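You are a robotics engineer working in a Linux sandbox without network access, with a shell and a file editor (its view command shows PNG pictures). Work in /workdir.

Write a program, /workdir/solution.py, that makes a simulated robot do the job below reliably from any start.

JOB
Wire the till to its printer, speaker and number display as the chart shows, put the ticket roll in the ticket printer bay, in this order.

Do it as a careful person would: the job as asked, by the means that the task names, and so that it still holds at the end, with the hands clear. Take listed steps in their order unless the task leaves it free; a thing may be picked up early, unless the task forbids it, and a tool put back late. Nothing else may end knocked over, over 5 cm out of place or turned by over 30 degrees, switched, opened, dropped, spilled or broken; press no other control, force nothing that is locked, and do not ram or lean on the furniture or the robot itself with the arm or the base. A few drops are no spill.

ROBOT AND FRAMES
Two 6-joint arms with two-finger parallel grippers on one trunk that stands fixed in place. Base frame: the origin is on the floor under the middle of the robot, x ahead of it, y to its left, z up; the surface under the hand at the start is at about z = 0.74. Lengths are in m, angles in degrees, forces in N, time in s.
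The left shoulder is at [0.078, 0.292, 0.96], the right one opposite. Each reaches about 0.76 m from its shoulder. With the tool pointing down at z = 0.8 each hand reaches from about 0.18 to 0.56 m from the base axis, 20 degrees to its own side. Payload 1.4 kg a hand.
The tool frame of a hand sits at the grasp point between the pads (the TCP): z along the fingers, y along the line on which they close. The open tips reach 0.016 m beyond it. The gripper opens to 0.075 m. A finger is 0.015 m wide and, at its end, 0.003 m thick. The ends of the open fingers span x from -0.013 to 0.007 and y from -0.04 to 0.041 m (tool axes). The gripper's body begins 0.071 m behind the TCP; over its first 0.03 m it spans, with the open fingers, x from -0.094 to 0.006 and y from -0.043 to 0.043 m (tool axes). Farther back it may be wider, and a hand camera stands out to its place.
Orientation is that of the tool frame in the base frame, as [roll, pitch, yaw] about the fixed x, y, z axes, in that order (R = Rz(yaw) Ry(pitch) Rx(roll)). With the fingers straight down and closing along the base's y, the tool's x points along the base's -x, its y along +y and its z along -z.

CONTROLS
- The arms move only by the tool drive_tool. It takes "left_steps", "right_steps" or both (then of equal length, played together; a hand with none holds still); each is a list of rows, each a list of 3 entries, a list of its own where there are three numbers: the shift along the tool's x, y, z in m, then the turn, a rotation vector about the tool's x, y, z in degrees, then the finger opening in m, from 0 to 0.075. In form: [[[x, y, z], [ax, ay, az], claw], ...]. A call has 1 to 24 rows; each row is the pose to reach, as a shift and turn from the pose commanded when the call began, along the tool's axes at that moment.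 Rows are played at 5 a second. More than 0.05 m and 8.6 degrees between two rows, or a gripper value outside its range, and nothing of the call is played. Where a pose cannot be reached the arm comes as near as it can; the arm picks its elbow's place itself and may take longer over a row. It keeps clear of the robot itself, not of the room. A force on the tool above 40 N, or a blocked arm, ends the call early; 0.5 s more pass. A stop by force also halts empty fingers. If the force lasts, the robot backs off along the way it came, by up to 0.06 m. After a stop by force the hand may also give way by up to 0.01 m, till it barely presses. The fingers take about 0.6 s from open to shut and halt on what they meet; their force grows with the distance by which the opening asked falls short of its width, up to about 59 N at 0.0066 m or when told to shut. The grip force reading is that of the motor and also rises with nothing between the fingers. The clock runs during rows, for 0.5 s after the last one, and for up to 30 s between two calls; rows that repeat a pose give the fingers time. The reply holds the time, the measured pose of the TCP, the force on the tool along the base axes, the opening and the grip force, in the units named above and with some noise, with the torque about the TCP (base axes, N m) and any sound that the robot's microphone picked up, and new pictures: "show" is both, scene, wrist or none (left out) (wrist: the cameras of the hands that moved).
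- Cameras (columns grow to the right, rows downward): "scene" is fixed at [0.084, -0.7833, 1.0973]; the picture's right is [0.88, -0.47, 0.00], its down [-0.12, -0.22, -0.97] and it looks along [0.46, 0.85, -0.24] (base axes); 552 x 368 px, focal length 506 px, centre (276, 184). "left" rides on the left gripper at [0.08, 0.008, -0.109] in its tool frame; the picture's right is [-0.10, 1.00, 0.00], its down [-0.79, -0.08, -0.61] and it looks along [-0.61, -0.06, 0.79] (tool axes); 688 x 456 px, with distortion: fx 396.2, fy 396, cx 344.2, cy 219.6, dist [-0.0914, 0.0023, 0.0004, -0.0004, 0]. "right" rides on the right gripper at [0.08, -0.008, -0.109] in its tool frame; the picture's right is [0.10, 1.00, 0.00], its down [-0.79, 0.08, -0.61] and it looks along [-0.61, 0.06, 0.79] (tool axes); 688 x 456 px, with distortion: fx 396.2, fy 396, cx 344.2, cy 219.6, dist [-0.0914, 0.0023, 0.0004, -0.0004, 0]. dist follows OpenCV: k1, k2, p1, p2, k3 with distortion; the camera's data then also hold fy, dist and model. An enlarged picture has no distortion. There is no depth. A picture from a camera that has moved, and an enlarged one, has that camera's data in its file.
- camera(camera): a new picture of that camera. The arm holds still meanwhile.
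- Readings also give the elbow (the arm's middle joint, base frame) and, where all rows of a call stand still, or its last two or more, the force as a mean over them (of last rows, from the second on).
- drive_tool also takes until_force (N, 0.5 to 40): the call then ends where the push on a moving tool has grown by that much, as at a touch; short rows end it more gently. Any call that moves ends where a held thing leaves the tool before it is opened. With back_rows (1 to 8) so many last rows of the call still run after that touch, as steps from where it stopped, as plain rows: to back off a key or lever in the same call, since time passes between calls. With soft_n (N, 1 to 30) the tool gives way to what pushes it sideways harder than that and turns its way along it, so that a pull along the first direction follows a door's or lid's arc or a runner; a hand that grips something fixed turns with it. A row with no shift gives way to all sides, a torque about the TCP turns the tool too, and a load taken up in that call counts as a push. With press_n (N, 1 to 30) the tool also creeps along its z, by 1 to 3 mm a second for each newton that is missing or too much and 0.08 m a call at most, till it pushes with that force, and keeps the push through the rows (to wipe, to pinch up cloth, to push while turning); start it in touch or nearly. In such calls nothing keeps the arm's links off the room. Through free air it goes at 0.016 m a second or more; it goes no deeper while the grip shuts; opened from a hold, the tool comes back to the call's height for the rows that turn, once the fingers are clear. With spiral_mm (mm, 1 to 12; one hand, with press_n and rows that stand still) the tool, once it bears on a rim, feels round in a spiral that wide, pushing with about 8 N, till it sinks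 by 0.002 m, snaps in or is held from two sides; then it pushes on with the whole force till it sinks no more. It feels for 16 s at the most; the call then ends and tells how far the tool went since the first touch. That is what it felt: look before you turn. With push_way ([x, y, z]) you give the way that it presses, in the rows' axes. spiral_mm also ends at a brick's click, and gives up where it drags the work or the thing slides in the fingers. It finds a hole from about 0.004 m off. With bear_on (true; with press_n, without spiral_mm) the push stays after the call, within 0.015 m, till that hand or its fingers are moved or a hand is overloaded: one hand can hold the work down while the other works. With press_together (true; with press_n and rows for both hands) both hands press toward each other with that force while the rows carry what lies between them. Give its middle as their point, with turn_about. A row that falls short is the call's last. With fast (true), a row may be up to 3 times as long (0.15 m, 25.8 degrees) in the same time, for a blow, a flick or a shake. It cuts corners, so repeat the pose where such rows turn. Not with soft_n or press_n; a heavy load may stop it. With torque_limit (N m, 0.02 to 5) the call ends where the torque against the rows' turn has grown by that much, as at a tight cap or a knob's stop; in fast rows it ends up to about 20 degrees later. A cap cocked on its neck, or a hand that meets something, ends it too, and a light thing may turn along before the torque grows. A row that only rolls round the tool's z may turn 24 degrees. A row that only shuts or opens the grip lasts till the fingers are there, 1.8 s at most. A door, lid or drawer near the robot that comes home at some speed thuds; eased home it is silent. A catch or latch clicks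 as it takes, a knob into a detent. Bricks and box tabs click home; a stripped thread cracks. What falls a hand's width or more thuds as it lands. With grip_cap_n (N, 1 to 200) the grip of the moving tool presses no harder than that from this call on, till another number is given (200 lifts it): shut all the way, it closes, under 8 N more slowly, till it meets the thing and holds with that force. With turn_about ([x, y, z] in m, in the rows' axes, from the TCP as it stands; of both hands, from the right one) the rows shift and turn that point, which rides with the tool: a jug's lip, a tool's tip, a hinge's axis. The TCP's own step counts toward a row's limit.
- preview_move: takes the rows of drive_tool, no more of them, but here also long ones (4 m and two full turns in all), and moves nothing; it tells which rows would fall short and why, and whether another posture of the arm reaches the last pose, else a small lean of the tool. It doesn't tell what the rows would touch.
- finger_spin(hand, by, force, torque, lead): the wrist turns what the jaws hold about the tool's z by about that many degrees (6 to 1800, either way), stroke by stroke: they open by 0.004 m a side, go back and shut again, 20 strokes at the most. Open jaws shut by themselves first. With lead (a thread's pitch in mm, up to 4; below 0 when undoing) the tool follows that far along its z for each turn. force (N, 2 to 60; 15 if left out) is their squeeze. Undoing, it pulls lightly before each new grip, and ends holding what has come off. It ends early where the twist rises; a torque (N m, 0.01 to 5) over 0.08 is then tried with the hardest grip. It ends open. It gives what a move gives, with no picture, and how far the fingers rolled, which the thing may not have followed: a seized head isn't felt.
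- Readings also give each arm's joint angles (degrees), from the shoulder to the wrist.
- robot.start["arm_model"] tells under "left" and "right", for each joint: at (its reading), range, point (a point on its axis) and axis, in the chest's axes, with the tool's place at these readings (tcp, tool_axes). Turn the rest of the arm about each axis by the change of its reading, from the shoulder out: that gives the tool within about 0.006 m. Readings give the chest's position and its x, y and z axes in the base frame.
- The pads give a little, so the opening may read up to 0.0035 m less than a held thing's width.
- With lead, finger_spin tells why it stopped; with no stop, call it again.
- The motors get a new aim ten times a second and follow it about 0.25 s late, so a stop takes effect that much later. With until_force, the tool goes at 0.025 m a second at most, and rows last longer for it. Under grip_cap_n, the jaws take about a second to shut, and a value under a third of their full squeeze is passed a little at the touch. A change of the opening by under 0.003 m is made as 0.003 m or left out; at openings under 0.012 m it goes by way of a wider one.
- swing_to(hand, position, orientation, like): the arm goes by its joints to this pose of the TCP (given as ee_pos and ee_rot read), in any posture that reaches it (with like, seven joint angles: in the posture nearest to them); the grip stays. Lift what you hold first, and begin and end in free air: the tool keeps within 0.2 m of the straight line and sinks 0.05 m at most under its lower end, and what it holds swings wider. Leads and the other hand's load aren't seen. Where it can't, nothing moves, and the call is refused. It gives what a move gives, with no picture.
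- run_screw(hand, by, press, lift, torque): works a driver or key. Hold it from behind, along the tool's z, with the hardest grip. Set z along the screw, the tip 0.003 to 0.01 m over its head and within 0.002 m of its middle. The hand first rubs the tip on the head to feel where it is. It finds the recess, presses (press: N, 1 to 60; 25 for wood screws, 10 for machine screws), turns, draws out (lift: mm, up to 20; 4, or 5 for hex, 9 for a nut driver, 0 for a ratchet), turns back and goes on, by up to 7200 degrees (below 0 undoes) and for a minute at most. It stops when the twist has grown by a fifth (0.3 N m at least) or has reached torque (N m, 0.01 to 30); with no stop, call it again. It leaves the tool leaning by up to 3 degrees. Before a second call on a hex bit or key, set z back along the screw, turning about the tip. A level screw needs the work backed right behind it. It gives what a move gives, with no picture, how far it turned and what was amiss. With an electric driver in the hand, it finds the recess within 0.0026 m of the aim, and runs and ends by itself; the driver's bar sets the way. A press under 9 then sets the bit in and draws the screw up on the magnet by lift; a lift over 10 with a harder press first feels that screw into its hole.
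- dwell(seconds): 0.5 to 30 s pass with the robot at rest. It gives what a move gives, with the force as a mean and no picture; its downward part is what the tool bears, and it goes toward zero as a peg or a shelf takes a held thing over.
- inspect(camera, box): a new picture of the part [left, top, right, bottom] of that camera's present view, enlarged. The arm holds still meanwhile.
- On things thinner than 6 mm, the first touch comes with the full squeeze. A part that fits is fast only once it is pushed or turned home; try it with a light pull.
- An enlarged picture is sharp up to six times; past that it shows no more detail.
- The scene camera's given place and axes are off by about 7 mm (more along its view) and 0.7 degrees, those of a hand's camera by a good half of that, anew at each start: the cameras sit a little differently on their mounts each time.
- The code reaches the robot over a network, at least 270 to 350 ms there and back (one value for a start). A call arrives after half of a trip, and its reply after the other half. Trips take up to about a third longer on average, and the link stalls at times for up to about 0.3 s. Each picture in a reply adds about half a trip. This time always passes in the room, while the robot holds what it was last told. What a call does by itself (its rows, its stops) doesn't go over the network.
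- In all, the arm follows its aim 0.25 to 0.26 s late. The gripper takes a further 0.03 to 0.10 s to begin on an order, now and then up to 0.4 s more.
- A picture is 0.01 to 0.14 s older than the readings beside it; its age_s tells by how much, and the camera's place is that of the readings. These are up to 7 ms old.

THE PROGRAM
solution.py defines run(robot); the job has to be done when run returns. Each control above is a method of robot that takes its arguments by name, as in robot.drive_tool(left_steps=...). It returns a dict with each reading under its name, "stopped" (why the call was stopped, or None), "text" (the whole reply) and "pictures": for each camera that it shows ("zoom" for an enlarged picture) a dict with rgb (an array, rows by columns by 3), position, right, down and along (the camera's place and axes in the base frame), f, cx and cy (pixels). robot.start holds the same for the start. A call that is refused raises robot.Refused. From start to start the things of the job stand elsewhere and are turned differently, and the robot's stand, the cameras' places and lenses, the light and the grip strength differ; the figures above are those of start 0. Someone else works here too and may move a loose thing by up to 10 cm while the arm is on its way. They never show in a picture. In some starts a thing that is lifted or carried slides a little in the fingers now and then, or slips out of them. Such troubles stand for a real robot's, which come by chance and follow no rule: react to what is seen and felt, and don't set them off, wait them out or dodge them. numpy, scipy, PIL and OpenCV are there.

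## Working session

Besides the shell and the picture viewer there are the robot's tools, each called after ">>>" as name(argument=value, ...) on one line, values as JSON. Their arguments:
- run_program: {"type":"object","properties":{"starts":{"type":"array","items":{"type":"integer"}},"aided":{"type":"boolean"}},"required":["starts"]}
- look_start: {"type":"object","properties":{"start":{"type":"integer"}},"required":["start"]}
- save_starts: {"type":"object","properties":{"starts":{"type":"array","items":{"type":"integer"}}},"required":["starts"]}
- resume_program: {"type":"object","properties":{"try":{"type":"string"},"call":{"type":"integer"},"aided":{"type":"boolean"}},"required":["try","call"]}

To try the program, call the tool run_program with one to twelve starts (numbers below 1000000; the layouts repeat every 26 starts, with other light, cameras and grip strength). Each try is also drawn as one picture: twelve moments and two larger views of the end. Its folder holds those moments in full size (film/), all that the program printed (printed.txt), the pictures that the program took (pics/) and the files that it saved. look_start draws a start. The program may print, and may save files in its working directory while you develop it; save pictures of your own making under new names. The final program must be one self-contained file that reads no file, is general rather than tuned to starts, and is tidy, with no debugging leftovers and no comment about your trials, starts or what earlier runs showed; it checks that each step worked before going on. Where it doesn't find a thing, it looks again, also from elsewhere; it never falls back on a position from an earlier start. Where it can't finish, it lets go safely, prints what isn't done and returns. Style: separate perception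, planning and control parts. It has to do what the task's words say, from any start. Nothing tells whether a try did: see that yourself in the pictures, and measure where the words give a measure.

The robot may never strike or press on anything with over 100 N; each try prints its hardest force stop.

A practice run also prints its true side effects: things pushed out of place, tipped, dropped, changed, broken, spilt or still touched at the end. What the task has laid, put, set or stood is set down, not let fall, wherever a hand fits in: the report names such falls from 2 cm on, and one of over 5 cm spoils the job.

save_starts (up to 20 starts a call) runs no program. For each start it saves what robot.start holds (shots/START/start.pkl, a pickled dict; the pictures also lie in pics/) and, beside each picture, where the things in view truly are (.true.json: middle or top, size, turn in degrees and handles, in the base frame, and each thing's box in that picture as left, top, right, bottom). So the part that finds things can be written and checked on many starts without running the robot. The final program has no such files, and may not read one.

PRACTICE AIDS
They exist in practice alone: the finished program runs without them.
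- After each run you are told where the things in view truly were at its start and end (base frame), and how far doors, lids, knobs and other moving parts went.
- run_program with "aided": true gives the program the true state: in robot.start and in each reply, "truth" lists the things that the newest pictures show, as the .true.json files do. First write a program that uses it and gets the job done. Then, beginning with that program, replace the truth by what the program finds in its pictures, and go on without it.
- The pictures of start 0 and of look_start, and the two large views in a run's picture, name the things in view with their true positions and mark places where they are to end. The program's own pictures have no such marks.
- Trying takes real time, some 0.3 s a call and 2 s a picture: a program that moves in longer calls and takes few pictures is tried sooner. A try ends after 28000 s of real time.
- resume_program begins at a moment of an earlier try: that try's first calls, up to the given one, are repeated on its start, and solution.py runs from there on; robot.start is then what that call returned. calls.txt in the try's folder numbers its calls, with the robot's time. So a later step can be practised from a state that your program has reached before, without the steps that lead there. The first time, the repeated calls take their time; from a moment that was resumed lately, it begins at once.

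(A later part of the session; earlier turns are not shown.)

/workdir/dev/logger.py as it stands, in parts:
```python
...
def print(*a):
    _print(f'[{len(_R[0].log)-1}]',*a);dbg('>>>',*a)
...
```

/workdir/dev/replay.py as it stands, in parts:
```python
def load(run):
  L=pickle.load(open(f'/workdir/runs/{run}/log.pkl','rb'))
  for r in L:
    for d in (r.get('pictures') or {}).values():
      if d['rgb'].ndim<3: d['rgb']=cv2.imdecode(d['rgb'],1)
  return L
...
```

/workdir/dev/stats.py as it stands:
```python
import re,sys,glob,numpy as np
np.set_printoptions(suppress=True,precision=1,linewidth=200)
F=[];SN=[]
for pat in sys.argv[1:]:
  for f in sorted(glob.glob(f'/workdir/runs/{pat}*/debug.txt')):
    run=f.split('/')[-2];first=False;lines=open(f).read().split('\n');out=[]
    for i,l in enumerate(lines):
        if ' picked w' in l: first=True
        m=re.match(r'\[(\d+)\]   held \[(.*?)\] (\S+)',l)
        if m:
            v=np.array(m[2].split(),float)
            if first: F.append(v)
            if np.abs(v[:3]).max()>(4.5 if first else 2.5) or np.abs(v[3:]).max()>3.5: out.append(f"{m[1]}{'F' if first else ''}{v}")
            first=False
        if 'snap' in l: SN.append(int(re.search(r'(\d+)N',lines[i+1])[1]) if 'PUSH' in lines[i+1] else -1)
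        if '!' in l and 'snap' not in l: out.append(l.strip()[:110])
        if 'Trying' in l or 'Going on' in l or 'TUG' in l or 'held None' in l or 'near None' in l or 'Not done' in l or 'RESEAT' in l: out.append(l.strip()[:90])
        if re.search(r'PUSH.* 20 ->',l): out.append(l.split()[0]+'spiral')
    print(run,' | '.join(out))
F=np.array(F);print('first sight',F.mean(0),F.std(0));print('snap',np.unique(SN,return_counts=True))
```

```bash
cd /workdir; cat src/80_control.py; cat src/90_job.py
```

```text
# ======================================================================================
# Control: one arm
# ======================================================================================

class Trouble(Exception):
    """A step did not work."""


class Hopeless(Trouble):
    """A step is not worth trying again with the same hand."""


class Stalled(Trouble):
    """The arm has stopped against something."""


# N m for each radian by which a joint trails its command.
STIFFNESS = np.array([300.0, 300.0, 300.0, 13.0, 13.0, 13.0])


class Arm:
    """Moves one hand, in true poses, and looks through its camera."""

    def __init__(self, robot, hand, row, bench):
        self.robot, self.hand = robot, hand
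        self.kinematics = Kinematics(robot.start, hand)
        self.bearings = Bearings(self.kinematics, row)
        self.planner = Planner(self.bearings, bench)
        self.opening, self.cargo, self.reply, self.sounds = OPEN, np.zeros((0, 3)), None, ""
        self.note(robot.start)
        self.aim, self.moves_since_stop = self.bearings.read, np.inf
        self.lens = self.take_in(robot.start["pictures"][hand])
        self.lens_on_tool = inverse(self.bearings.read) @ self.lens.read_pose

    def call(self, control, **arguments):
        try:
            return getattr(self.robot, control)(**arguments)
        except self.robot.Refused as refusal:
            raise Trouble(f"the robot refused: {refusal}") from refusal

    def note(self, reply):
        self.reply = reply
        axes = Rotation.from_euler("xyz", self.reading("ee_rot"), degrees=True).as_matrix()
        joints = np.radians(self.reading("joint angles"))[self.kinematics.moving]
        self.bearings.note_reading(frame(axes, self.reading("ee_pos")), joints)

    def reading(self, name):
        return self.reply[f"{self.hand}_{name}"]

    @property
    def pose(self):
        return self.bearings.tool()

    def rows(self, aims):
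        steps = [gap(self.aim, aim) for aim in aims]
        return {f"{self.hand}_steps": [[s[:3].tolist(), np.degrees(s[3:]).tolist(), self.opening] for s in steps]}

    def aim_for(self, joints):
        return self.bearings.slip @ self.kinematics.chain(joints)[0]

    def lag(self):
        """How far each joint trails its command."""
        joints = self.kinematics.solve(inverse(self.bearings.slip) @ self.aim, self.bearings.joints)
        return np.zeros(6) if joints is None else joints - self.bearings.joints

    def strained(self):
        """Whether the hand is farther from its command than friction accounts for."""
        return np.linalg.norm(gap(self.bearings.read, self.aim) * (1, 1, 1, 0.2, 0.2, 0.2)) > 8 * MM

    def play(self, aims, **options):
        """Commands these poses, as they would read, one a row."""
        aims, self.sounds = through(self.aim, aims, 0.048, 8.3 * DEG), ""
        for first in range(0, len(aims), 24):
            part = aims[first:first + 24]
            self.note(self.call("drive_tool", **self.rows(part), **options))
            self.aim = part[-1]
            self.sounds += " ".join(line for line in self.reply["text"].splitlines() if line.startswith("heard"))
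            hitch = self.reply["stopped"] or ("it fell short" if "out of reach" in self.reply["text"] else None)
            if hitch:
                self.note(self.call("dwell", seconds=1.0))
                self.aim, self.moves_since_stop = self.bearings.read, 0
                raise (Stalled if "blocked" in hitch else Trouble)(f"the {self.hand} arm did not get there: {hitch}")

    def follow(self, corners, stride=0.04):
        """Goes through the poses in straight lines.

        A stop leaves the robot's own command known only roughly; it is averaged from where the next moves end.
        """
        path = self.planner.path(through(self.pose, corners, stride))
        if path is None:
            raise Trouble(f"the {self.hand} arm cannot reach")
        lag = 0.0 if self.strained() else 0.5 * self.lag()
        self.play([self.aim_for(joints + lag) for joints in path + path[-1:]])
        self.moves_since_stop += 1
        self.aim = nudged(self.aim, gap(self.aim, self.bearings.read) / self.moves_since_stop)

    def ease_down(self, pose):
        """Goes down to a pose at the table, so slowly at the last that a touch stays gentle."""
        self.follow([shifted(pose, height * MM * UP) for height in (8, 6, 4, 2, 0)], 0.012)

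    def way_to(self, goal, then=()):
        """Corner poses of a free way to the goal from which the arm can go on through further poses; or None."""
        outside = np.vstack([hand_points(round(self.reading("width"), 3)), self.cargo])
        for corners in itertools.islice(self.planner.routes(goal, outside), 3):
            path = self.planner.path(through(self.pose, [*corners, *then]))
            if path is None:
                continue
            picked = np.unique(np.linspace(0, len(path) - 1, 16).round().astype(int))
            verdict = self.call("preview_move", **self.rows([self.aim_for(path[i]) for i in picked]))["text"]
            if "fall short" not in verdict:
                return corners
            if "no clear posture" in verdict:
                break
        return None

    def go(self, goal, stride=0.04):
        corners = self.way_to(goal)
        if corners is None:
            raise Trouble(f"no free way for the {self.hand} hand")
        self.follow(corners, stride)

    def go_to_any(self, goals):
        """Goes to the first of the poses that has a free way. Tells whether there was one."""
        corners = next(filter(None, map(self.way_to, itertools.islice(goals, 8))), None)
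        if corners:
            self.follow(corners)
        return bool(corners)

    def press(self, pose, point, force):
        """Goes to the pose, bearing with a force (base axes) at a point of the hand.

        The joints are springs, so each is commanded beyond its place by as much as its share of the
        force bends it. The hand then keeps its place and its tilt while it pushes.
        """
        joints = self.planner.joints(pose)
        if joints is None:
            raise Trouble(f"the {self.hand} arm cannot reach")
        force = force @ pose[:3, :3]
        bent = joints + np.r_[force, np.cross(point, force)] @ self.kinematics.motion(joints)[1] / STIFFNESS
        ramp = np.linspace(self.bearings.joints + self.lag(), bent, 5)[1:]
        with suppress(Stalled):
            self.play([self.aim_for(each) for each in (*ramp, bent)])

    def park(self):
        goals = list(self.planner.parkings())
        if all(np.linalg.norm(goal[:3, 3] - self.pose[:3, 3]) > 0.04 for goal in goals) and not self.go_to_any(goals):
            raise Trouble(f"the {self.hand} hand has no way to its resting place")

    def set_fingers(self, opening):
        if opening != self.opening:
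            self.opening = opening
            self.play([self.aim] * 3)

    def look(self):
        self.play([self.aim], show="wrist")
        return self.take_in(self.reply["pictures"][self.hand])

    def look_closely(self, point, times=3.0):
        """An enlarged picture round a point."""
        half = self.lens.size / times / 2
        pixel = self.lens.pixels(point, self.bearings.mounted(self.lens_on_tool))
        middle = np.clip(pixel, half, self.lens.size - half)
        box = np.round(np.r_[middle - half, middle + half]).astype(int).tolist()
        return self.take_in(self.call("inspect", camera=self.hand, box=box)["pictures"]["zoom"])

    def look_at(self, target, distance, headings=()):
        """A picture of a place on the table, or None if the hand cannot get a view of it."""
        if not self.go_to_any(self.planner.views(target, distance, headings)):
            return None
        self.set_fingers(OPEN)
        return self.look()

    def makes_out(self, port, *station):
        """Whether the hand gets to such a view of a port and sees the marks of its device there."""
        return self.go_to_any(self.planner.face_views(port, *station)) \
            and sum(mark[0] == port.device for mark in self.look().marks) >= 5

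    def study(self, port):
        """Measures where a port's device stands, from close by."""
        device, bearings = port.device, self.bearings
        self.set_fingers(OPEN)
        for side in (0, 0, 0.04, -0.04, 0.09, -0.09):
            known = device in bearings.studied or self.makes_out(port, 0.14, 0.1, 10 * DEG, side)
            if (known or device in bearings.found) and self.makes_out(port, 0.1, 0.07, 35 * DEG, side / 4):
                bearings.studied.add(device)
                return self.find_fingertips()
            bearings.forget(device)
        raise Trouble(f"the {self.hand} hand cannot make out the {device}")

    def find_fingertips(self):
        """Makes sure that the camera has seen both fingertips, by holding them before the light till."""
        for height, lead in itertools.product((0.09, 0.1), LEADS):
            if len(self.bearings.tips_seen) < 2 \
                    and self.go_to_any(self.planner.face_views(Port("till", lead), 0.09, height, 35 * DEG)):
                self.look()

    def survey(self, lead, target, distance, headings=()):
        """The loose ends of a lead that show in a view of a place. Also notes where all the leads lie."""
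        picture, bench = self.look_at(target, distance, headings), self.planner.bench
        if picture is None:
            return []
        bench.clutter = {each: lead_points(picture, each) for each in LEADS}
        return loose_ends(picture, lead, self.bearings, bench.filled)

    def take_in(self, data):
        picture = Picture(data)
        picture.marks = self.bearings.observe(picture, self.reading("width"))
        return picture


# ======================================================================================
# The job
# ======================================================================================

def if_possible(action):
    """Does something that the job can go on without."""
    try:
        action()
    except Trouble as trouble:
        print(f"Going on, though {trouble}.")


class Job:
    """Shares the work out between the arms, checks each step and tries again where it has not worked."""

    def __init__(self, robot):
        row = find_row([Picture(data) for data in robot.start["pictures"].values()])
        self.bench, self.setbacks = Bench(), Counter()
        self.arms = [Arm(robot, hand, row, self.bench) for hand in HANDS]

    def use(self, arm):
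        """Readies an arm for work: it learns what the other has seen, and the other makes room."""
        for other in self.arms:
            if other is not arm:
                arm.bearings.learn_from(other.bearings)
                if_possible(other.park)
        return arm

    def arm_for(self, port):
        """The arm to plug into a port: the one that faces it best, till it has failed there a few times."""
        def demerit(arm):
            socket = arm.bearings.socket(port)
            skew = abs(wrapped(heading_of(socket) - arm.planner.azimuth(socket[:3, 3])))
            return not any(arm.planner.plugging_tilts(port)), self.setbacks[arm, port] // 3, skew

        return min(self.arms, key=demerit)

    def find_ends(self, ports):
        """As many loose ends of a lead as it has empty ports, or those that can be found."""
        lead, ends = ports[0].lead, []
        places = ((0.14, 0), (0.24, 0), (0.06, 0), (0.14, 0.15), (0.14, -0.15), (0.32, 0.1), (0.32, -0.1))
        for (back, side), port in itertools.product(places, ports):
            arm = self.use(self.arm_for(port))
            ends += arm.survey(lead, carry(arm.bearings.socket(port), (-back, side, -SOCKET_V * MM)), 0.33)
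            ends.sort(key=lambda end: end.plug is None)
            ends = [end for i, end in enumerate(ends)
                    if all(np.linalg.norm(end.middle - other.middle) > 0.05 for other in ends[:i])]
            if len(ends) >= len(ports):
                break
        if not ends:
            raise Hopeless(f"no loose {lead.colour} plug is to be seen")
        return ends[:len(ports)]

    def pair_up(self, ports, ends):
        """The port to fill next and its loose end, such that the lead's ends move apart and do not cross."""
        def distance(port, end):
            return np.linalg.norm(self.arms[0].bearings.socket(port)[:3, 3] - end.middle)

        if len(ends) < 2:
            return min(ports, key=lambda port: distance(port, ends[0])), ends[0]
        ends = min(ends, ends[::-1], key=lambda two: np.hypot(*map(distance, ports, two)))
        first = int(distance(ports[1], ends[0]) > distance(ports[0], ends[1]))
        return ports[first], ends[first]

    def wire(self, lead):
        """Plugs in both ends of a lead, and looks at them. Tells whether both are home."""
        ports = Port("till", lead), Port(lead.device, lead)
        unconfirmed = list(ports)
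        while unconfirmed and all(sum(self.setbacks[arm, port] for arm in self.arms) < 12 for port in ports):
            empty = [port for port in ports if port not in self.bench.filled]
            port, work = (empty or unconfirmed)[0], None
            try:
                port, end = self.pair_up(empty, self.find_ends(empty)) if empty else (port, None)
                work = Plugging(self.use(self.arm_for(port)), port)
                if empty:
                    work.plug_in(end)
                    print(f"Plugged {port}.")
                    unconfirmed = list(ports)
                else:
                    work.confirm()
                    unconfirmed.remove(port)
            except Trouble as trouble:
                print(f"Trying again, as {trouble}.")
                self.setbacks[self.arm_for(port), port] += 3 if isinstance(trouble, Hopeless) else 1
                if work:
                    if_possible(work.let_go)
        return not unconfirmed

    def roll_arm(self):
        return min(self.arms, key=lambda arm: (not any(arm.planner.loading_tilts()), arm.hand != "left"))

    def find_roll(self):
        """Looks for the roll, first where it was last known to be, and notes its pose."""
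        arm, bench = self.use(self.roll_arm()), self.bench
        seat, lumps = arm.bearings.seat(), []
        last = [] if bench.holder is None else [arm.pose if bench.roll is None else bench.roll, seat]
        views = [((*pose[:2, 3], min(pose[2, 3], seat[2, 3])), 0.25) for pose in last]
        views += [(carry(arm.bearings.device("printer"), (-back, side, ROLL_RADIUS)), 0.34)
                  for side in (0.14, -0.1, 0.3, -0.35) for back in (0.08, -0.02, 0.18, 0.28)]
        while views:
            target, distance = views.pop(0)
            picture = arm.look_at(np.array(target), distance)
            if picture is None:
                continue
            for finder in (roll_on_table, roll_on_printer):
                roll = finder(picture, arm.bearings)
                if roll is not None:
                    bench.clutter = {lead: lead_points(picture, lead) for lead in LEADS}
                    bench.roll, bench.holder = roll, bench.holder if last else roll
                    return roll
            for lump in lumps_on_table(picture, whiteness(picture, arm.bearings), arm.bearings):
                if all(np.linalg.norm(lump - other) > 0.06 for other in lumps):
                    lumps.append(lump)
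                    views.insert(0, (lump, 0.25))
        raise Hopeless("the roll is not to be seen")

    def load_roll(self):
        """Puts the roll in the bay, and looks at it. Tells whether it stands there."""
        setbacks = 0
        while setbacks < 12:
            work = Loading(self.roll_arm())
            try:
                if "printer" not in self.use(work.arm).bearings.studied:
                    work.arm.study(Port("printer", LEADS[0]))
                roll = self.find_roll()
                if is_seated(roll, work.bearings):
                    return True
                setbacks += 1
                work.load(roll)
            except Trouble as trouble:
                print(f"Trying again, as {trouble}.")
                setbacks += 3 if isinstance(trouble, Hopeless) else 1
                if_possible(work.let_go)
        return False


def run(robot):
    """Does the steps in their order, then goes through them once more to see that each still holds."""
    job = Job(robot)
    steps = [(f"wiring the till to the {lead.device}", partial(job.wire, lead)) for lead in LEADS]
    steps.append(("putting the roll in the bay", job.load_roll))
    if_possible(job.find_roll)
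    undone = [name for name, _ in itertools.dropwhile(lambda step: step[1](), steps)]
    undone = undone or [name for name, step in steps if not step()]
    for arm in job.arms:
        if_possible(arm.park)
    print(f"Not done: {', '.join(undone)}." if undone else "The job is done.")
```

```bash
cd /workdir; cat dev/dbg.sh; dev/dbg.sh 032_start62 170 250 220
```

```text
#!/bin/bash
# dbg.sh run from to
awk -v a=$2 -v b=$3 -F'[][]' '$2>=a && $2<=b' /workdir/runs/$1/debug.txt | grep -v "  pic " | cut -c1-${4:-170}
[171]   lying green [('VAGUE 271,-160', 12)]
[171] STUDY right the green lead into the till
[174]  device (487,-94,740.0,h5) off [ 0.  -0.1 -0.1 -0.7  0.2 -3.2] mount [-1.6 -2.2 -5.7 -0.2 -0.2 -0.2]
[182]   lying green [('(266,-146,751.0,h112)', 0)]
[184] PICK right the green lead into the till (266,-146,751.0,h112) tilt 44
[187]   near ('(265,-147,749.4,h112)', array([-0.3,  1.1, -1.7,  0. ,  0. , -0.6])) 0.73 true [0.266, -0.156, 0.748] 22.0 90
[189]   near ('(265,-147,748.9,h111)', array([-0.1, -0.2, -0.5,  0. ,  0. , -0.2])) 0.63 true [0.266, -0.156, 0.748] 22.0 90
[191]  grasp w 0.0108 f [-0.9, -0.4, 1.1]
[192]  picked w 0.0108 [ 0.4  0.  -0.5 -0.2 -0.1 -0.1]
[196]   held [ 7.3 -0.1 -4.  -0.6  5.  -0.2] 0.97
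[196]  SIGHT [-11.7  -0.7  -0.7  -0.3   4.9   0. ] true [0.45, -0.196, 0.787] -85.0 85
[198]   held [ 1.8  0.5 -0.   0.  -0.4  0.1] 0.97
[198]  SIGHT [-2.9 -0.  -0.2  0.  -0.2  0.1] true [0.456, -0.195, 0.785] -84.0 89
[199]  PUSH 0 0N [0. 0.] 1 -> [ 0.   0.   0.5  0.1 -0.2  0. ] f [ 1.9  0.8 -2. ]
[200]  PUSH 4 4N [0. 0.] 1 -> [ 6.8 -0.2  4.7  0.2 -0.7 -0.2] f [-13.5  -2.    8. ]
[201]  PUSH 10 9N [0. 0.] 1 -> [ 8.3 -1.1  1.8 -0.2  0.1 -0.2] f [-20.2  -1.5   7.3]
[202]  PUSH 16 12N [0. 0.] 1 -> [10.5 -0.9 -3.4 -0.2  1.5  0. ] f [-22.7  -1.7   6.9]
[203]  PUSH 17 15N [0. 0.] 1 -> [11.3 -0.9 -3.6 -0.4  1.5 -0.2] f [-25.4  -2.9   5.2]
[204]  PUSH 15 9N [0. 0.] 1 -> [ 9.6 -0.6 -4.6 -0.1  1.5  0.2] f [-9.1  0.7  0.1]
[205]  PUSH 15 0N [0. 0.] 1 -> [ 7.2 -0.  -6.9 -0.1  2.   0.2] f [-3.  -1.   0.7]
[206]  PUSH -8 0N [0. 0.] 1 -> [-8.2  0.4 -2.   0.2  0.5  0.1] f [ 1.6  0.6 -1.5]
[208]   held [ -0.5  -0.1   7.   -0.3 -16.5   0.1] 0.44
[208]  SIGHT [ -9.1  -0.5   9.7  -0.1 -16.    0. ] true [0.451, -0.196, 0.789] -84.0 104
[210]   held [-0.  -0.3  0.2  0.  -0.  -0.1] 0.87
[210]  SIGHT [-3.4  2.   2.3 -0.2 -0.5  0.6] true [0.455, -0.194, 0.79] -84.0 88
[212]   held [ 1.3  0.3 -0.4  0.2 -0.9  0. ] 0.94
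[212]  SIGHT [-3.1  0.1 -0.   0.1 -1.   0.1] true [0.455, -0.196, 0.788] -84.0 88
[213]  PUSH 0 0N [0. 0.] 1 -> [-0.   0.1  0.4 -0.1 -0.3 -0. ] f [-2.3  0.4  0.1]
[214]  PUSH 4 4N [0. 0.] 1 -> [ 7.9 -0.1  3.1  0.1 -1.   0. ] f [-9.8 -0.5  3.8]
[215]  PUSH 10 9N [0. 0.] 1 -> [ 9.9 -0.6  2.7 -0.  -0.1 -0.2] f [-19.3  -2.2  11.5]
[216]  PUSH 16 12N [0. 0.] 1 -> [10.8 -0.4  1.8 -0.2  1.2  0. ] f [-19.5   0.   13.7]
[217]  PUSH 17 15N [0. 0.] 1 -> [11.8 -0.7  1.7 -0.3  1.3  0.1] f [-25.1  -1.8  12.3]
[218]  PUSH 15 9N [0. 0.] 1 -> [ 9.7 -0.3  1.2  0.1  1.2  0.1] f [-11.4  -0.9   8.4]
[219]  PUSH 15 0N [0. 0.] 1 -> [ 6.9 -0.2 -2.2  0.   2.   0.2] f [-2.  -0.3  0.8]
[220]  PUSH -8 0N [0. 0.] 1 -> [-9.2  2.2 -0.9  0.1  0.6  0.3] f [ 3.   0.3 -1.1]
[222]   held [-0.5 -0.4  1.6 -0.2 -2.9 -0.2] 0.90
[222]  SIGHT [-9.   0.7  2.  -0.  -2.3 -0.2] true [0.449, -0.195, 0.789] -84.0 89
[224]   held [-0.9  0.2  0.5 -0.2  0.8 -0. ] 0.94
[224]  SIGHT [-4.2  0.   2.2 -0.3  0.5 -0.1] true [0.455, -0.195, 0.79] -84.0 87
[226]   held [ 0.4  0.1 -0.1  0.1 -0.1  0.1] 0.94
[226]  SIGHT [-4.7 -0.8 -0.1  0.  -0.   0.2] true [0.454, -0.197, 0.788] -84.0 88
[227]  PUSH 0 0N [-1.5  0. ] 1 -> [-0.1 -1.5  0.1 -0.   0.   0.1] f [-1.8 -0.5 -0.2]
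[228]  PUSH 4 4N [-1.5  0. ] 1 -> [ 6.8 -1.6  1.5  0.1 -0.5  0. ] f [-3.4 -0.8  1.8]
[229]  PUSH 10 9N [-1.5  0. ] 1 -> [ 9.  -1.7  1.6 -0.   0.1 -0.1] f [-12.8  -1.6   0.5]
[230]  PUSH 16 12N [0. 0.] 1 -> [17.2 -0.5  0.6  0.1 -0.5 -0.3] f [-12.7  -1.9  -5.9]
[231]  PUSH 17 15N [0. 0.] 1 -> [18.7 -0.9  0.9 -0.3 -0.5 -0.2] f [-18.2  -2.1  -3.4]
[232]  PUSH 18 18N [0. 0.] 1 -> [19.9 -1.   1.3  0.1 -0.5 -0.2] f [-18.4  -1.1  -3. ]
[233]    ! [] stopped in row 5 (right hand): the arm was blocked; the commanded pose is now the measured one
[234]  PUSH 19 21N [0. 0.] 1 -> [13.8 -1.  -2.5  0.   1.2  0.1] f [0.6 1.2 0.9]
[235]    ! [] stopped in row 5 (right hand): the arm was blocked; the commanded pose is now the measured one
[236]  PUSH 20 24N [0. 0.] 1 -> [16.3 -0.3 -2.7 -0.1  1.3  0.2] f [-3.5 -0.8 -0.4]
[237]    ! [] stopped in row 9 (right hand): the arm was blocked; the commanded pose is now the measured one
[238]  PUSH 20 27N [0. 0.] 1 -> [16.5 -0.4 -1.9  0.1  0.6  0.1] f [ 1.9  1.1 -3.4]
[239]  PUSH 15 9N [0. 0.] 1 -> [19.5 -0.9  1.5  0.  -1.1 -0.2] f [  0.5   2.  -15.4]
[240]  PUSH 15 0N [0. 0.] 1 -> [16.5 -0.6 -0.6  0.2 -0.6 -0. ] f [  7.    2.4 -11.3]
[241]  PUSH -8 0N [0. 0.] 1 -> [14.2  1.8  5.1  0.9 -4.6 -0. ] f [ 17.5   4.4 -24. ]
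[243]   held [ 0.2  0.4 -4.2  0.1  7.6  0.3] 0.89
[243]  SIGHT [15.4  0.6 -2.2  1.1  3.1  0.1] true [0.474, -0.193, 0.787] -84.0 85
[245]   glimpse failed
[245]   held [-0.9 -0.4 -3.   0.1  7.3 -0.3] 0.89
[245]  SIGHT [11.2  5.5  0.3  1.5  4.2 -0.5] true [0.469, -0.188, 0.787] -85.0 84
[246]    ! [] stopped in row 2 (right hand): the force on the tool passed its limit at 40 N (the readings are from after the stop); the commanded pose is now the measured one
[247] >>> Trying again, as the right arm did not get there: stopped in row 2 (right hand): the force on the tool passed its limit at 40 N (the readings are from after the stop); the commanded pose is now the measured one
[248]    ! [] stopped in row 5 (right hand): the force on the tool passed its limit at 40 N (the readings are from after the stop); the commanded pose is now the measured one
[249]  PUSH -15 0N [0. 0.] 1 -> [-2.6 11.1  3.9  3.2 -1.7  0.4] f [ 1.5  1.3 -6.9]
[249] >>> Going on, though the right arm did not get there: stopped in row 5 (right hand): the force on the tool passed its limit at 40 N (the readings are from after the stop); the commanded pose is now the measured one
```

```bash
cd /workdir; cat runs/032_start62/printed.txt | head -60; cat dev/t_push.py; cat dev/logger.py
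```

```text
[56] Plugged the blue lead into the printer.
[103] Plugged the blue lead into the till.
[164] Plugged the green lead into the speaker.
[247] Trying again, as the right arm did not get there: stopped in row 2 (right hand): the force on the tool passed its limit at 40 N (the readings are from after the stop); the commanded pose is now the measured one.
[249] Going on, though the right arm did not get there: stopped in row 5 (right hand): the force on the tool passed its limit at 40 N (the readings are from after the stop); the commanded pose is now the measured one.
[252] Trying again, as the right arm did not get there: stopped in row 2 (right hand): the force on the tool passed its limit at 40 N (the readings are from after the stop); the commanded pose is now the measured one.
[255] Trying again, as the right arm did not get there: stopped in row 2 (right hand): the force on the tool passed its limit at 40 N (the readings are from after the stop); the commanded pose is now the measured one.
[258] Trying again, as the right arm did not get there: stopped in row 2 (right hand): the force on the tool passed its limit at 40 N (the readings are from after the stop); the commanded pose is now the measured one.
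[261] Trying again, as the right arm did not get there: stopped in row 2 (right hand): the force on the tool passed its limit at 43 N (the readings are from after the stop); the commanded pose is now the measured one.
[264] Trying again, as the right arm did not get there: stopped in row 2 (right hand): the force on the tool passed its limit at 40 N (the readings are from after the stop); the commanded pose is now the measured one.
[267] Trying again, as the right arm did not get there: stopped in row 2 (right hand): the force on the tool passed its limit at 41 N (the readings are from after the stop); the commanded pose is now the measured one.
[270] Trying again, as the right arm did not get there: stopped in row 2 (right hand): the force on the tool passed its limit at 40 N (the readings are from after the stop); the commanded pose is now the measured one.
[273] Trying again, as the right arm did not get there: stopped in row 2 (right hand): the force on the tool passed its limit at 40 N (the readings are from after the stop); the commanded pose is now the measured one.
[276] Trying again, as the right arm did not get there: stopped in row 2 (right hand): the force on the tool passed its limit at 40 N (the readings are from after the stop); the commanded pose is now the measured one.
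[279] Trying again, as the right arm did not get there: stopped in row 2 (right hand): the force on the tool passed its limit at 44 N (the readings are from after the stop); the commanded pose is now the measured one.
[282] Trying again, as the right arm did not get there: stopped in row 2 (right hand): the force on the tool passed its limit at 41 N (the readings are from after the stop); the commanded pose is now the measured one.
[285] Going on, though the right arm did not get there: stopped in row 2 (right hand): the held thing left the tool; the commanded pose is now the measured one.
[285] Not done: wiring the till to the speaker, wiring the till to the display, putting the roll in the bay.
[285] real time 717 cpu 35
import re,glob,sys,numpy as np,collections
np.set_printoptions(suppress=True,precision=1,linewidth=200)
R=collections.defaultdict(list);S=collections.defaultdict(list);B=0
for pat in sys.argv[1:]:
 for f in sorted(glob.glob(f'/workdir/runs/{pat}*/debug.txt')):
  col=None
  for l in open(f):
    m=re.search(r'\] PICK (\w+) the (\w+) lead into the (\w+)',l)
    if m: hand,col,dev=m.groups();snapped=False;new=False
    if 'snap' in l: snapped=new=True
    if 'blocked' in l: B+=1
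    m=re.search(r'PUSH (\d+) (-?\d+)N .*-> \[(.*?)\] f \[(.*?)\]',l)
    if m and col:
        F=int(m[2])
        if new: S[col,dev=='till'].append(F);new=False
        if F>=12 and not snapped:
            o=np.array(m[3].split(),float);o[0]-={'blue':13,'green':14,'red':10}[col]
            R[F,dev=='till'].append(np.r_[o[:3],o[4],np.array(m[4].split(),float)])
for k in sorted(R): A=np.array(R[k]);print(k,len(A),A.mean(0),A.std(0))
for k in sorted(S): print(k,dict(sorted(collections.Counter(S[k]).items())))
print('blocked',B)

import pickle,os,time,traceback
np.set_printoptions(suppress=True,linewidth=200,precision=1)
U=np.array([MM]*3+[DEG]*3)
_dbg=open('debug.txt','w');_R=[None];_print=print
def dbg(*a):
    _print(f'[{len(_R[0].log)-1 if _R[0] else 0}]',*a,file=_dbg,flush=True)
def print(*a):
    _print(f'[{len(_R[0].log)-1}]',*a);dbg('>>>',*a)
class Logged:
    def __init__(s,robot):
        s.robot=robot;s.start=robot.start;s.Refused=robot.Refused;s.log=[robot.start];_R[0]=s;s.truth=robot.start.get('truth')
    def __getattr__(s,name):
        f=getattr(s.robot,name)
        def call(**kw):
            t0=time.time();r=f(**kw);q=dict(r);q['call']=(name,kw);q['wall']=time.time()-t0
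            q['pictures']={c:dict(d,rgb=cv2.imencode('.jpg',d['rgb'],[1,97,cv2.IMWRITE_JPEG_SAMPLING_FACTOR,cv2.IMWRITE_JPEG_SAMPLING_FACTOR_444])[1]) for c,d in (r.get('pictures') or {}).items()}
            s.log.append(q)
            if r.get('pictures'): s.truth=r.get('truth')
            t=[l for l in r['text'].split('\n') if l.startswith('heard')]
            if t or r.get('stopped'): dbg('   !',t,r.get('stopped'))
            return r
        return call
    def save(s): pickle.dump(s.log,open('log.pkl','wb'))
def bgr(P): return np.ascontiguousarray(P.rgb[...,::-1].astype(np.uint8))
def dots(im,px,col=(0,255,255),r=1):
    for p in px:
        if np.abs(p).max()<5000: cv2.circle(im,(int(round(p[0]*16)),int(round(p[1]*16))),int(r*16),col,-1,cv2.LINE_AA,4)
def draw_plug(im,P,lead,pose,col=(0,255,255),r=1):
    pts,_=plug_outline(lead,carry(inverse(pose),P.pose[:3,3]))
    dots(im,P.pixels(carry(pose,pts)),col,r)
    dots(im,P.pixels(carry(pose,[[lead.tip,0,0]])),(255,0,255),2*r)
_last=[None,None]
def snap(P,lead=None,poses=(),pts=None,r=1):
    if _last[0] is not P: _last[:]=[P,bgr(P)];P.no=len(_R[0].log)-1
    im=_last[1]
    dots(im,[m[2] for m in getattr(P,'marks',[])],(0,255,0),1.5)
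    for pose in poses: draw_plug(im,P,lead,pose,r=r)
    if pts is not None: dots(im,P.pixels(pts),r=r)
    cv2.imwrite(f'v{P.no:04d}.jpg',im,[1,88])
def hook(owner,name):
    def deco(g):
        d=globals() if owner is None else None
        f=d[name] if d else getattr(owner,name)
        def w(*a,**k): return g(f,*a,**k)
        if d: d[name]=w
        else: setattr(owner,name,w)
    return deco
def xyh(p): return '(%.0f,%.0f,%.1f,h%.0f)'%(*p[:3,3]*1000,heading_of(p)/DEG)
def true_plug(lead,near):
    T=[t for t in (_R[0].truth or []) if t['name']==lead.colour+' plug']
    if not T: return ''
    t=min(T,key=lambda t:np.linalg.norm(t['centre']-near));return f"true {t['centre']} {t['yaw']} {t['tilt']}"
@hook(Arm,'take_in')
def _(f,s,data):
    t=time.process_time();P=f(s,data);snap(P)
    dbg(f'  pic {s.hand[0]}',{d:sum(m[0]==d for m in P.marks) for d in DEVICES if any(m[0]==d for m in P.marks)},'%.1fs'%(time.process_time()-t));return P
@hook(None,'loose_ends')
def _(f,P,lead,B,filled):
    r=f(P,lead,B,filled);snap(P,lead,[e.plug for e in r if e.plug is not None],pts=np.array([e.middle for e in r]+[p[:3,3] for e in r for d,p in e.course]+[[9,9,0]]),r=0.9)
    dbg('  lying',lead.colour,[(xyh(e.plug) if e.plug is not None else 'VAGUE %.0f,%.0f'%tuple(e.middle[:2]*1000),len(e.course)) for e in r]);return r
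@hook(None,'fit_plug')
def _(f,P,lead,pose,spread,*a,**k):
    r=f(P,lead,pose,spread,*a,**k)
    P.share=r[1];P.best=max(getattr(P,'best',0),r[1]);return r
@hook(None,'plug_near')
def _(f,P,lead,pose):
    r=f(P,lead,pose);snap(P,lead,[pose if r is None else r])
    dbg('  near',None if r is None else (xyh(r),gap(pose,r)/U),'%.2f'%P.best,true_plug(lead,pose[:3,3]));return r
@hook(None,'held_plug')
def _(f,P,lead,tool,held,w):
    P.args=(lead.colour,P.pose,tool,held,w);_R[0].log[-1]['held_args']=P.args
    r=f(P,lead,tool,held,w);snap(P,lead,[tool@(held if r is None else r)])
    dbg('  held',None if r is None else gap(held,r)/U,'%.2f'%P.share);return r
@hook(Bearings,'glimpse')
def _(f,s,P,*a):
    r=f(s,P,*a);snap(P)
    if not r: dbg('  glimpse failed')
    return r
@hook(Plugging,'sight')
def _(f,s,wide):
    f(s,wide);dbg(' SIGHT',gap(s.socket,s.arm.pose@s.held@frame(None,s.lead.point))/U,true_plug(s.lead,s.arm.pose[:3,3]))
@hook(Plugging,'push')
def _(f,s,depth,force,aside=(0,0),**k):
    try: return f(s,depth,force,aside,**k)
    finally: dbg(' PUSH %.0f %.0fN'%(depth/MM,force),np.array(aside)/MM,1,'->',gap(s.socket,s.arm.pose@s.held@frame(None,s.lead.point))/U,'f',np.array(s.arm.reply.get(s.arm.hand+'_mean force',s.arm.reading('force'))))
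@hook(Plugging,'pick')
def _(f,s,plug,grip):
    dbg('PICK',s.arm.hand,s.port,xyh(plug),'tilt %.0f'%(np.arcsin(grip[0,2])/DEG))
    try: return f(s,plug,grip)
    finally:
        if s.held is not None: dbg(' picked w',s.arm.reading('width'),gap(inverse(grip),s.held)/U)
@hook(Plugging,'relay')
def _(f,s,plug):
    dbg('RELAY');return f(s,plug)
@hook(Plugging,'lay_down')
def _(f,s,spot):
    dbg(' LAY',xyh(spot));return f(s,spot)
@hook(Plugging,'take_cable')
def _(f,s,place,grip):
    dbg('TUG at',xyh(place),xyh(place@grip),'tilt %.0f'%(np.arccos(-grip[2,2])/DEG));r=f(s,place,grip);dbg('  cable',gap(place,r)/U);return r
@hook(Plugging,'grasp')
def _(f,s,plug):
    f(s,plug);dbg(' grasp w',s.arm.reading('width'),'f',s.arm.reading('force'))
@hook(None,'stands_out')
def _(f,P,lead,socket):
    r=f(P,lead,socket);q,sh=max(P.fits[-3:],key=lambda t:t[1]);snap(P,lead,[q],r=.6)
    dbg('  SEATED',lead.colour,'%.2f'%sh,gap(socket,q)[:3]/MM,r if r in (None,np.inf) else '');return r
@hook(Plugging,'push_again')
def _(f,s,out):
    dbg('RESEAT',s.port,out);return f(s,out)
@hook(Arm,'study')
def _(f,s,port):
    dbg('STUDY',s.hand,port);f(s,port);B=s.bearings
    dbg(' device',xyh(B.device(port.device)),'off',B.state[B.part['offset']]/DEG,'mount',B.state[B.part['mount']]/U)
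def true_roll():
    return [(t['centre'],t['yaw'],t['tilt']) for t in (_R[0].truth or []) if t['name']=='ticket roll']
def lean(r): return 'lean %.0f'%(np.arcsin(np.clip(r[2,1],-1,1))/DEG)
for _n in ('roll_on_table','roll_on_printer'):
  @hook(None,_n)
  def _(f,P,B,_n=_n):
    P.fits=[];r=f(P,B)
    if r is not None: snap(P,pts=carry(r,roll_outline(P,r)[0]))
    dbg(' ',_n,None if r is None else (xyh(r),lean(r),gap(B.seat(),r)[:3]/MM),np.array([t[1]*100 for t in P.fits]).round(),true_roll());return r
@hook(None,'fit_outline')
def _(f,P,*a,**k):
    r=f(P,*a,**k);P.fits=getattr(P,'fits',[])+[r];return r
@hook(Loading,'see')
def _(f,s,P,pose,*a,**k):
    r=f(s,P,pose,*a,**k);q,sh=max(P.fits[-2:],key=lambda t:t[1]);snap(P,pts=carry(q,roll_outline(P,q)[0]))
    dbg('  roll near',xyh(q),gap(pose,q)/U,np.array([t[1]*100 for t in P.fits[-2:]]),true_roll());return r
@hook(None,'held_roll')
def _(f,P,B,w,m):
    m0=m.copy();P.fits=[];r=f(P,B,w,m);q,sh=max(P.fits,key=lambda t:t[1]);snap(P,pts=carry(q,roll_outline(P,q)[0]))
    dbg('  held roll',None if r is None else (r-m0)/MM,len(P.fits),'%.2f'%sh,xyh(q),true_roll());return r
@hook(Bearings,'read_bay')
def _(f,s,P):
    a=inverse(s.tool())@s.seat();r=f(s,P);snap(P);dbg('  bay',r,gap(a,inverse(s.tool())@s.seat())/U);return r
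@hook(Loading,'pick')
def _(f,s,roll,grip):
    dbg('ROLL PICK',xyh(roll),lean(roll),'girth' if abs(grip[1,1])<.7 else 'side','tilt %.0f'%(np.arccos(-grip[2,2])/DEG));return f(s,roll,grip)
@hook(Loading,'place')
def _(f,s):
    r=f(s);dbg('  roll at',r/MM,'held',s.held[:3,3]/MM,'w',s.arm.reading('width'),'f',s.arm.reading('force'),'tilt %.0f'%(np.arccos(-s.arm.pose[2,2])/DEG));return r
@hook(None,'run')
def _(f,robot):
    robot=Logged(robot);t=time.time()
    try: f(robot)
    except Exception: dbg(traceback.format_exc());raise
    finally: robot.save();print('real time %.0f cpu %.0f'%(time.time()-t,time.process_time()))
```

```bash
cd /workdir; cat > dev/t_62.py <<'E'
import pickle,sys,numpy as np
L=pickle.load(open('/workdir/runs/032_start62/log.pkl','rb'))
for i in range(226,250):
    r=L[i]
    print(i,r['call'][0],r.get('time_s'),[l for l in r['text'].split('\n') if not l.startswith(('left_','right_','chest'))][:6])
    if r.get('truth'):
        for t in r['truth']:
            if t['name'] in('green plug','till'): print('     ',t['name'],t['centre'],t.get('yaw'),t.get('tilt'))
E
python dev/t_62.py | cut -c1-400; sed -n 1,10p runs/032_start62/calls.txt; sed -n 228,245p runs/032_start62/calls.txt | cut -c1-250; ls runs/032_start62 | head -20
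```

```text
226 inspect None ['2.94 times; it has an f, cx and cy of its own']
      green plug [0.454, -0.197, 0.788] -84.0 88
      green plug [0.473, -0.33, 0.785] -90.0 90
227 drive_tool 345.9 ['time_s: 345.9', "right joints allow a turn about the tool's z of: [110.0, -130.0]"]
      green plug [0.459, -0.196, 0.789] -84.0 88
      green plug [0.473, -0.33, 0.785] -90.0 90
228 drive_tool 347.8 ['time_s: 347.8', "right joints allow a turn about the tool's z of: [110.0, -130.0]"]
      green plug [0.465, -0.195, 0.789] -84.0 88
      green plug [0.473, -0.33, 0.785] -90.0 90
229 drive_tool 349.7 ['time_s: 349.7', "right joints allow a turn about the tool's z of: [110.0, -130.0]"]
      green plug [0.465, -0.195, 0.789] -84.0 87
      green plug [0.473, -0.33, 0.785] -90.0 90
230 drive_tool 351.6 ['time_s: 351.6', "right joints allow a turn about the tool's z of: [110.0, -130.0]"]
      green plug [0.472, -0.193, 0.786] -84.0 87
      green plug [0.473, -0.33, 0.785] -90.0 90
231 drive_tool 353.5 ['time_s: 353.5', "right joints allow a turn about the tool's z of: [100.0, -130.0]"]
      green plug [0.473, -0.193, 0.786] -84.0 87
      green plug [0.473, -0.33, 0.785] -90.0 90
232 drive_tool 355.4 ['time_s: 355.4', "right joints allow a turn about the tool's z of: [100.0, -130.0]"]
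      green plug [0.473, -0.193, 0.786] -84.0 87
      green plug [0.473, -0.33, 0.785] -90.0 90
233 drive_tool 357.5 ['time_s: 357.5', "right joints allow a turn about the tool's z of: [110.0, -130.0]", 'stops so far: 1', 'stopped in row 5 (right hand): the arm was blocked; the commanded pose is now the measured one']
      green plug [0.473, -0.193, 0.786] -84.0 86
      green plug [0.473, -0.33, 0.785] -90.0 90
234 dwell 359.4 ['time_s: 359.4', 'stops so far: 1']
      green plug [0.473, -0.193, 0.786] -84.0 87
      green plug [0.473, -0.33, 0.785] -90.0 90
235 drive_tool 361.5 ['time_s: 361.5', "right joints allow a turn about the tool's z of: [110.0, -130.0]", 'stops so far: 2', 'stopped in row 5 (right hand): the arm was blocked; the commanded pose is now the measured one']
      green plug [0.475, -0.193, 0.786] -84.0 86
      green plug [0.473, -0.33, 0.785] -90.0 90
236 dwell 363.4 ['time_s: 363.4', 'stops so far: 2']
      green plug [0.475, -0.193, 0.786] -84.0 86
      green plug [0.473, -0.33, 0.785] -90.0 90
237 drive_tool 366.0 ['time_s: 366.0', "right joints allow a turn about the tool's z of: [110.0, -130.0]", 'stops so far: 3', 'stopped in row 9 (right hand): the arm was blocked; the commanded pose is now the measured one']
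      green plug [0.475, -0.193, 0.786] -84.0 87
      green plug [0.473, -0.33, 0.785] -90.0 90
238 dwell 367.9 ['time_s: 367.9', 'stops so far: 3']
      green plug [0.475, -0.193, 0.786] -84.0 87
      green plug [0.473, -0.33, 0.785] -90.0 90
239 drive_tool 369.8 ['time_s: 369.8', "right joints allow a turn about the tool's z of: [110.0, -130.0]", 'stops so far: 3']
      green plug [0.475, -0.193, 0.786] -84.0 88
      green plug [0.473, -0.33, 0.785] -90.0 90
240 drive_tool 371.7 ['time_s: 371.7', "right joints allow a turn about the tool's z of: [110.0, -130.0]", 'stops so far: 3']
      green plug [0.475, -0.193, 0.786] -84.0 88
      green plug [0.473, -0.33, 0.785] -90.0 90
241 drive_tool 373.6 ['time_s: 373.6', "right joints allow a turn about the tool's z of: [110.0, -130.0]", 'stops so far: 3']
      green plug [0.474, -0.193, 0.787] -84.0 85
      green plug [0.473, -0.33, 0.785] -90.0 90
242 drive_tool 374.7 ['time_s: 374.7', "right joints allow a turn about the tool's z of: [110.0, -130.0]", 'stops so far: 3']
      green plug [0.474, -0.193, 0.787] -84.0 85
      green plug [0.473, -0.33, 0.785] -90.0 90
243 inspect None ['2.94 times; it has an f, cx and cy of its own']
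      green plug [0.474, -0.193, 0.787] -84.0 85
      green plug [0.473, -0.33, 0.785] -90.0 90
244 drive_tool 377.8 ['time_s: 377.8', "right joints allow a turn about the tool's z of: [110.0, -130.0]", 'stops so far: 3']
      green plug [0.469, -0.188, 0.787] -85.0 84
      green plug [0.473, -0.33, 0.785] -90.0 90
245 inspect None ['2.94 times; it has an f, cx and cy of its own']
      green plug [0.469, -0.188, 0.787] -85.0 84
      green plug [0.473, -0.33, 0.785] -90.0 90
246 drive_tool 379.7 ['time_s: 379.7', "right joints allow a turn about the tool's z of: [100.0, -130.0]", 'stops so far: 4, the hardest at 40 N', 'stopped in row 2 (right hand): the force on the tool passed its limit at 40 N (the readings are from after the stop); the commanded pose is now the measured one']
      green plug [0.46, -0.183, 0.787] -86.0 84
      green plug [0.473, -0.33, 0.785] -90.0 90
247 dwell 381.6 ['time_s: 381.6', 'stops so far: 4, the hardest at 40 N']
      green plug [0.46, -0.183, 0.787] -86.0 84
      green plug [0.473, -0.33, 0.785] -90.0 90
248 drive_tool 383.5 ['time_s: 383.5', "right joints allow a turn about the tool's z of: [100.0, -130.0]", 'stops so far: 5, the hardest at 40 N', 'stopped in row 5 (right hand): the force on the tool passed its limit at 40 N (the readings are from after the stop); the commanded pose is now the measured one']
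      green plug [0.454, -0.184, 0.787] -84.0 84
      green plug [0.473, -0.33, 0.785] -90.0 90
249 dwell 385.4 ['time_s: 385.4', 'stops so far: 5, the hardest at 40 N']
      green plug [0.454, -0.184, 0.787] -84.0 84
      green plug [0.473, -0.33, 0.785] -90.0 90
1 3.2 s preview_move
2 6.1 s drive_tool
3 6.5 s preview_move
4 8.6 s drive_tool
5 9.7 s drive_tool
6 11.5 s preview_move
7 13.4 s drive_tool
8 14.5 s drive_tool
9 15.9 s preview_move
10 17.8 s drive_tool
228 347.8 s drive_tool
229 349.7 s drive_tool
230 351.6 s drive_tool
231 353.5 s drive_tool
232 355.4 s drive_tool
233 357.5 s drive_tool
234 359.4 s dwell
235 361.5 s drive_tool
236 363.4 s dwell
237 366.0 s drive_tool
238 367.9 s dwell
239 369.8 s drive_tool
240 371.7 s drive_tool
241 373.6 s drive_tool
242 374.7 s drive_tool
243 375.6 s inspect
244 377.8 s drive_tool
245 378.2 s inspect
calls.txt
debug.txt
film
film.png
log.pkl
pics
printed.txt
solution.py
v0000.jpg
v0005.jpg
v0008.jpg
v0013.jpg
v0018.jpg
v0021.jpg
v0029.jpg
v0034.jpg
v0036.jpg
v0042.jpg
v0043.jpg
v0045.jpg
```

```bash
cd /workdir; python dev/t_push.py 032; echo; python dev/t_push.py 028 029 030 031; python dev/stats.py 032 | tail -40
```

```text
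(12, False) 12 [  2.8   0.3   2.3  -0.2 -15.8   0.3   1.1] [1.  1.6 1.  0.3 2.4 2.  1.6]
(12, True) 30 [  2.8  -0.7   2.3  -0.2 -15.5  -0.9   1.9] [1.8 1.5 1.2 0.4 2.7 2.3 3.3]
(15, True) 6 [  2.6   0.6   1.7   0.1 -18.3  -0.5   1.7] [3.6 1.4 2.6 1.  5.4 1.9 5.5]
(18, True) 1 [  5.9  -1.    1.3  -0.5 -18.4  -1.1  -3. ] [0. 0. 0. 0. 0. 0. 0.]
(21, True) 1 [-0.2 -1.  -2.5  1.2  0.6  1.2  0.9] [0. 0. 0. 0. 0. 0. 0.]
(24, True) 1 [ 2.3 -0.3 -2.7  1.3 -3.5 -0.8 -0.4] [0. 0. 0. 0. 0. 0. 0.]
(27, True) 1 [ 2.5 -0.4 -1.9  0.6  1.9  1.1 -3.4] [0. 0. 0. 0. 0. 0. 0.]
('blue', False) {12: 9, 15: 3}
('blue', True) {12: 6, 15: 5, 18: 1}
('green', False) {12: 3, 15: 9}
('green', True) {15: 10, 18: 1}
('red', False) {9: 1, 12: 10}
('red', True) {12: 1, 15: 9, 18: 1}
blocked 3

(12, False) 69 [  2.6   0.4   2.6  -0.3 -13.7   0.5   0.7] [0.9 1.6 0.8 0.2 3.3 1.7 2. ]
(12, True) 120 [  3.   -0.1   2.8  -0.5 -13.6   0.4   1.1] [0.7 1.8 0.7 0.2 2.4 2.7 1.8]
(15, False) 18 [  4.3  -0.2   3.3  -0.6 -13.1   0.1  -2.7] [1.1 1.6 0.7 0.2 2.8 1.5 2.2]
(15, True) 48 [  4.4  -0.6   3.5  -0.7 -14.4  -0.1  -1.6] [0.8 1.9 0.6 0.2 2.9 2.3 2.1]
(18, False) 2 [  5.5   1.6   3.8  -0.9 -13.1  -1.6  -3.6] [0.3 1.2 0.8 0.2 1.2 0.1 3.2]
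(18, True) 9 [  6.4  -1.1   4.4  -1.1 -12.    0.3  -6.6] [1.3 1.5 0.6 0.3 2.2 1.6 2.3]
(21, True) 3 [  7.3  -1.8   4.9  -1.3 -13.5  -1.9  -9.4] [1.1 1.2 0.6 0.1 2.3 0.6 0.8]
(24, True) 2 [ 4.3 -2.5  1.9 -0.3 -8.2  0.8 -1.8] [5.9 1.4 3.5 1.5 6.8 0.2 4.2]
('blue', False) {12: 30, 15: 16, 18: 1}
('blue', True) {12: 15, 15: 25, 18: 7}
('green', False) {12: 10, 15: 21, 18: 13, 21: 2}
('green', True) {12: 1, 15: 17, 18: 21, 21: 6, 24: 1}
('red', False) {9: 2, 12: 28, 15: 14, 18: 2}
('red', True) {12: 5, 15: 30, 18: 11}
blocked 2
032_start62 196F[ 7.3 -0.1 -4.  -0.6  5.  -0.2] | 208[ -0.5  -0.1   7.   -0.3 -16.5   0.1] | [233]    ! [] stopped in row 5 (right hand): the arm was blocked; the commanded pose is now the measured one | [235]    ! [] stopped in row 5 (right hand): the arm was blocked; the commanded pose is now the measured one | [237]    ! [] stopped in row 9 (right hand): the arm was blocked; the commanded pose is now the measured one | 243[ 0.2  0.4 -4.2  0.1  7.6  0.3] | 245[-0.9 -0.4 -3.   0.1  7.3 -0.3] | [246]    ! [] stopped in row 2 (right hand): the force on the tool passed its limit at 40 N (the readings are  | [247] >>> Trying again, as the right arm did not get there: stopped in row 2 (right hand): | [248]    ! [] stopped in row 5 (right hand): the force on the tool passed its limit at 40 N (the readings are  | [249] >>> Going on, though the right arm did not get there: stopped in row 5 (right hand): | [251]    ! [] stopped in row 2 (right hand): the force on the tool passed its limit at 40 N (the readings are  | [252] >>> Trying again, as the right arm did not get there: stopped in row 2 (right hand): | [254]    ! [] stopped in row 2 (right hand): the force on the tool passed its limit at 40 N (the readings are  | [255] >>> Trying again, as the right arm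 did not get there: stopped in row 2 (right hand): | [257]    ! [] stopped in row 2 (right hand): the force on the tool passed its limit at 40 N (the readings are  | [258] >>> Trying again, as the right arm did not get there: stopped in row 2 (right hand): | [260]    ! [] stopped in row 2 (right hand): the force on the tool passed its limit at 43 N (the readings are  | [261] >>> Trying again, as the right arm did not get there: stopped in row 2 (right hand): | [263]    ! [] stopped in row 2 (right hand): the force on the tool passed its limit at 40 N (the readings are  | [264] >>> Trying again, as the right arm did not get there: stopped in row 2 (right hand): | [266]    ! [] stopped in row 2 (right hand): the force on the tool passed its limit at 41 N (the readings are  | [267] >>> Trying again, as the right arm did not get there: stopped in row 2 (right hand): | [269]    ! [] stopped in row 2 (right hand): the force on the tool passed its limit at 40 N (the readings are  | [270] >>> Trying again, as the right arm did not get there: stopped in row 2 (right hand): | [272]    ! [] stopped in row 2 (right hand): the force on the tool passed its limit at 40 N (the readings are  | [273] >>> Trying again, as the right arm did not get there: stopped in row 2 (right hand): | [275]    ! [] stopped in row 2 (right hand): the force on the tool passed its limit at 40 N (the readings are  | [276] >>> Trying again, as the right arm did not get there: stopped in row 2 (right hand): | [278]    ! [] stopped in row 2 (right hand): the force on the tool passed its limit at 44 N (the readings are  | [279] >>> Trying again, as the right arm did not get there: stopped in row 2 (right hand): | [281]    ! [] stopped in row 2 (right hand): the force on the tool passed its limit at 41 N (the readings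 are  | [282] >>> Trying again, as the right arm did not get there: stopped in row 2 (right hand): | [284]    ! [] stopped in row 2 (right hand): the held thing left the tool; the commanded pose is now the measu | [285] >>> Going on, though the right arm did not get there: stopped in row 2 (right hand): | [285] >>> Not done: wiring the till to the speaker, wiring the till to the display, puttin
032_start84 
032_start86 [78] TUG at (403,399,743.0,h31) (396,395,756.9,h-149) tilt 30
032_start87 
032_start88 [93] TUG at (366,168,743.0,h5) (362,168,757.2,h-175) tilt 15 | 232F[ 6.8  0.3 -3.   0.5  6.4  0.8] | [409] >>> Trying again, as the roll is not before the fingers.
032_start89 [277]   near None 0.57 true [0.426, 0.214, 0.754] -52.0 80 | [289] TUG at (392,179,743.0,h52) (390,176,757.2,h-128) tilt 15
032_start90 
032_start91 [42] TUG at (377,131,743.0,h-16) (373,132,757.2,h164) tilt 15
032_start92 
032_start93 [228] TUG at (373,54,743.0,h-7) (369,55,757.2,h173) tilt 15
032_start94 
032_start95 
first sight [ 0.4  0.1  0.3 -0.2 -0.1  0.2] [1.8 0.3 0.9 0.5 1.2 0.5]
snap (array([ 9, 12, 15, 18]), array([ 1, 29, 36,  3]))
```

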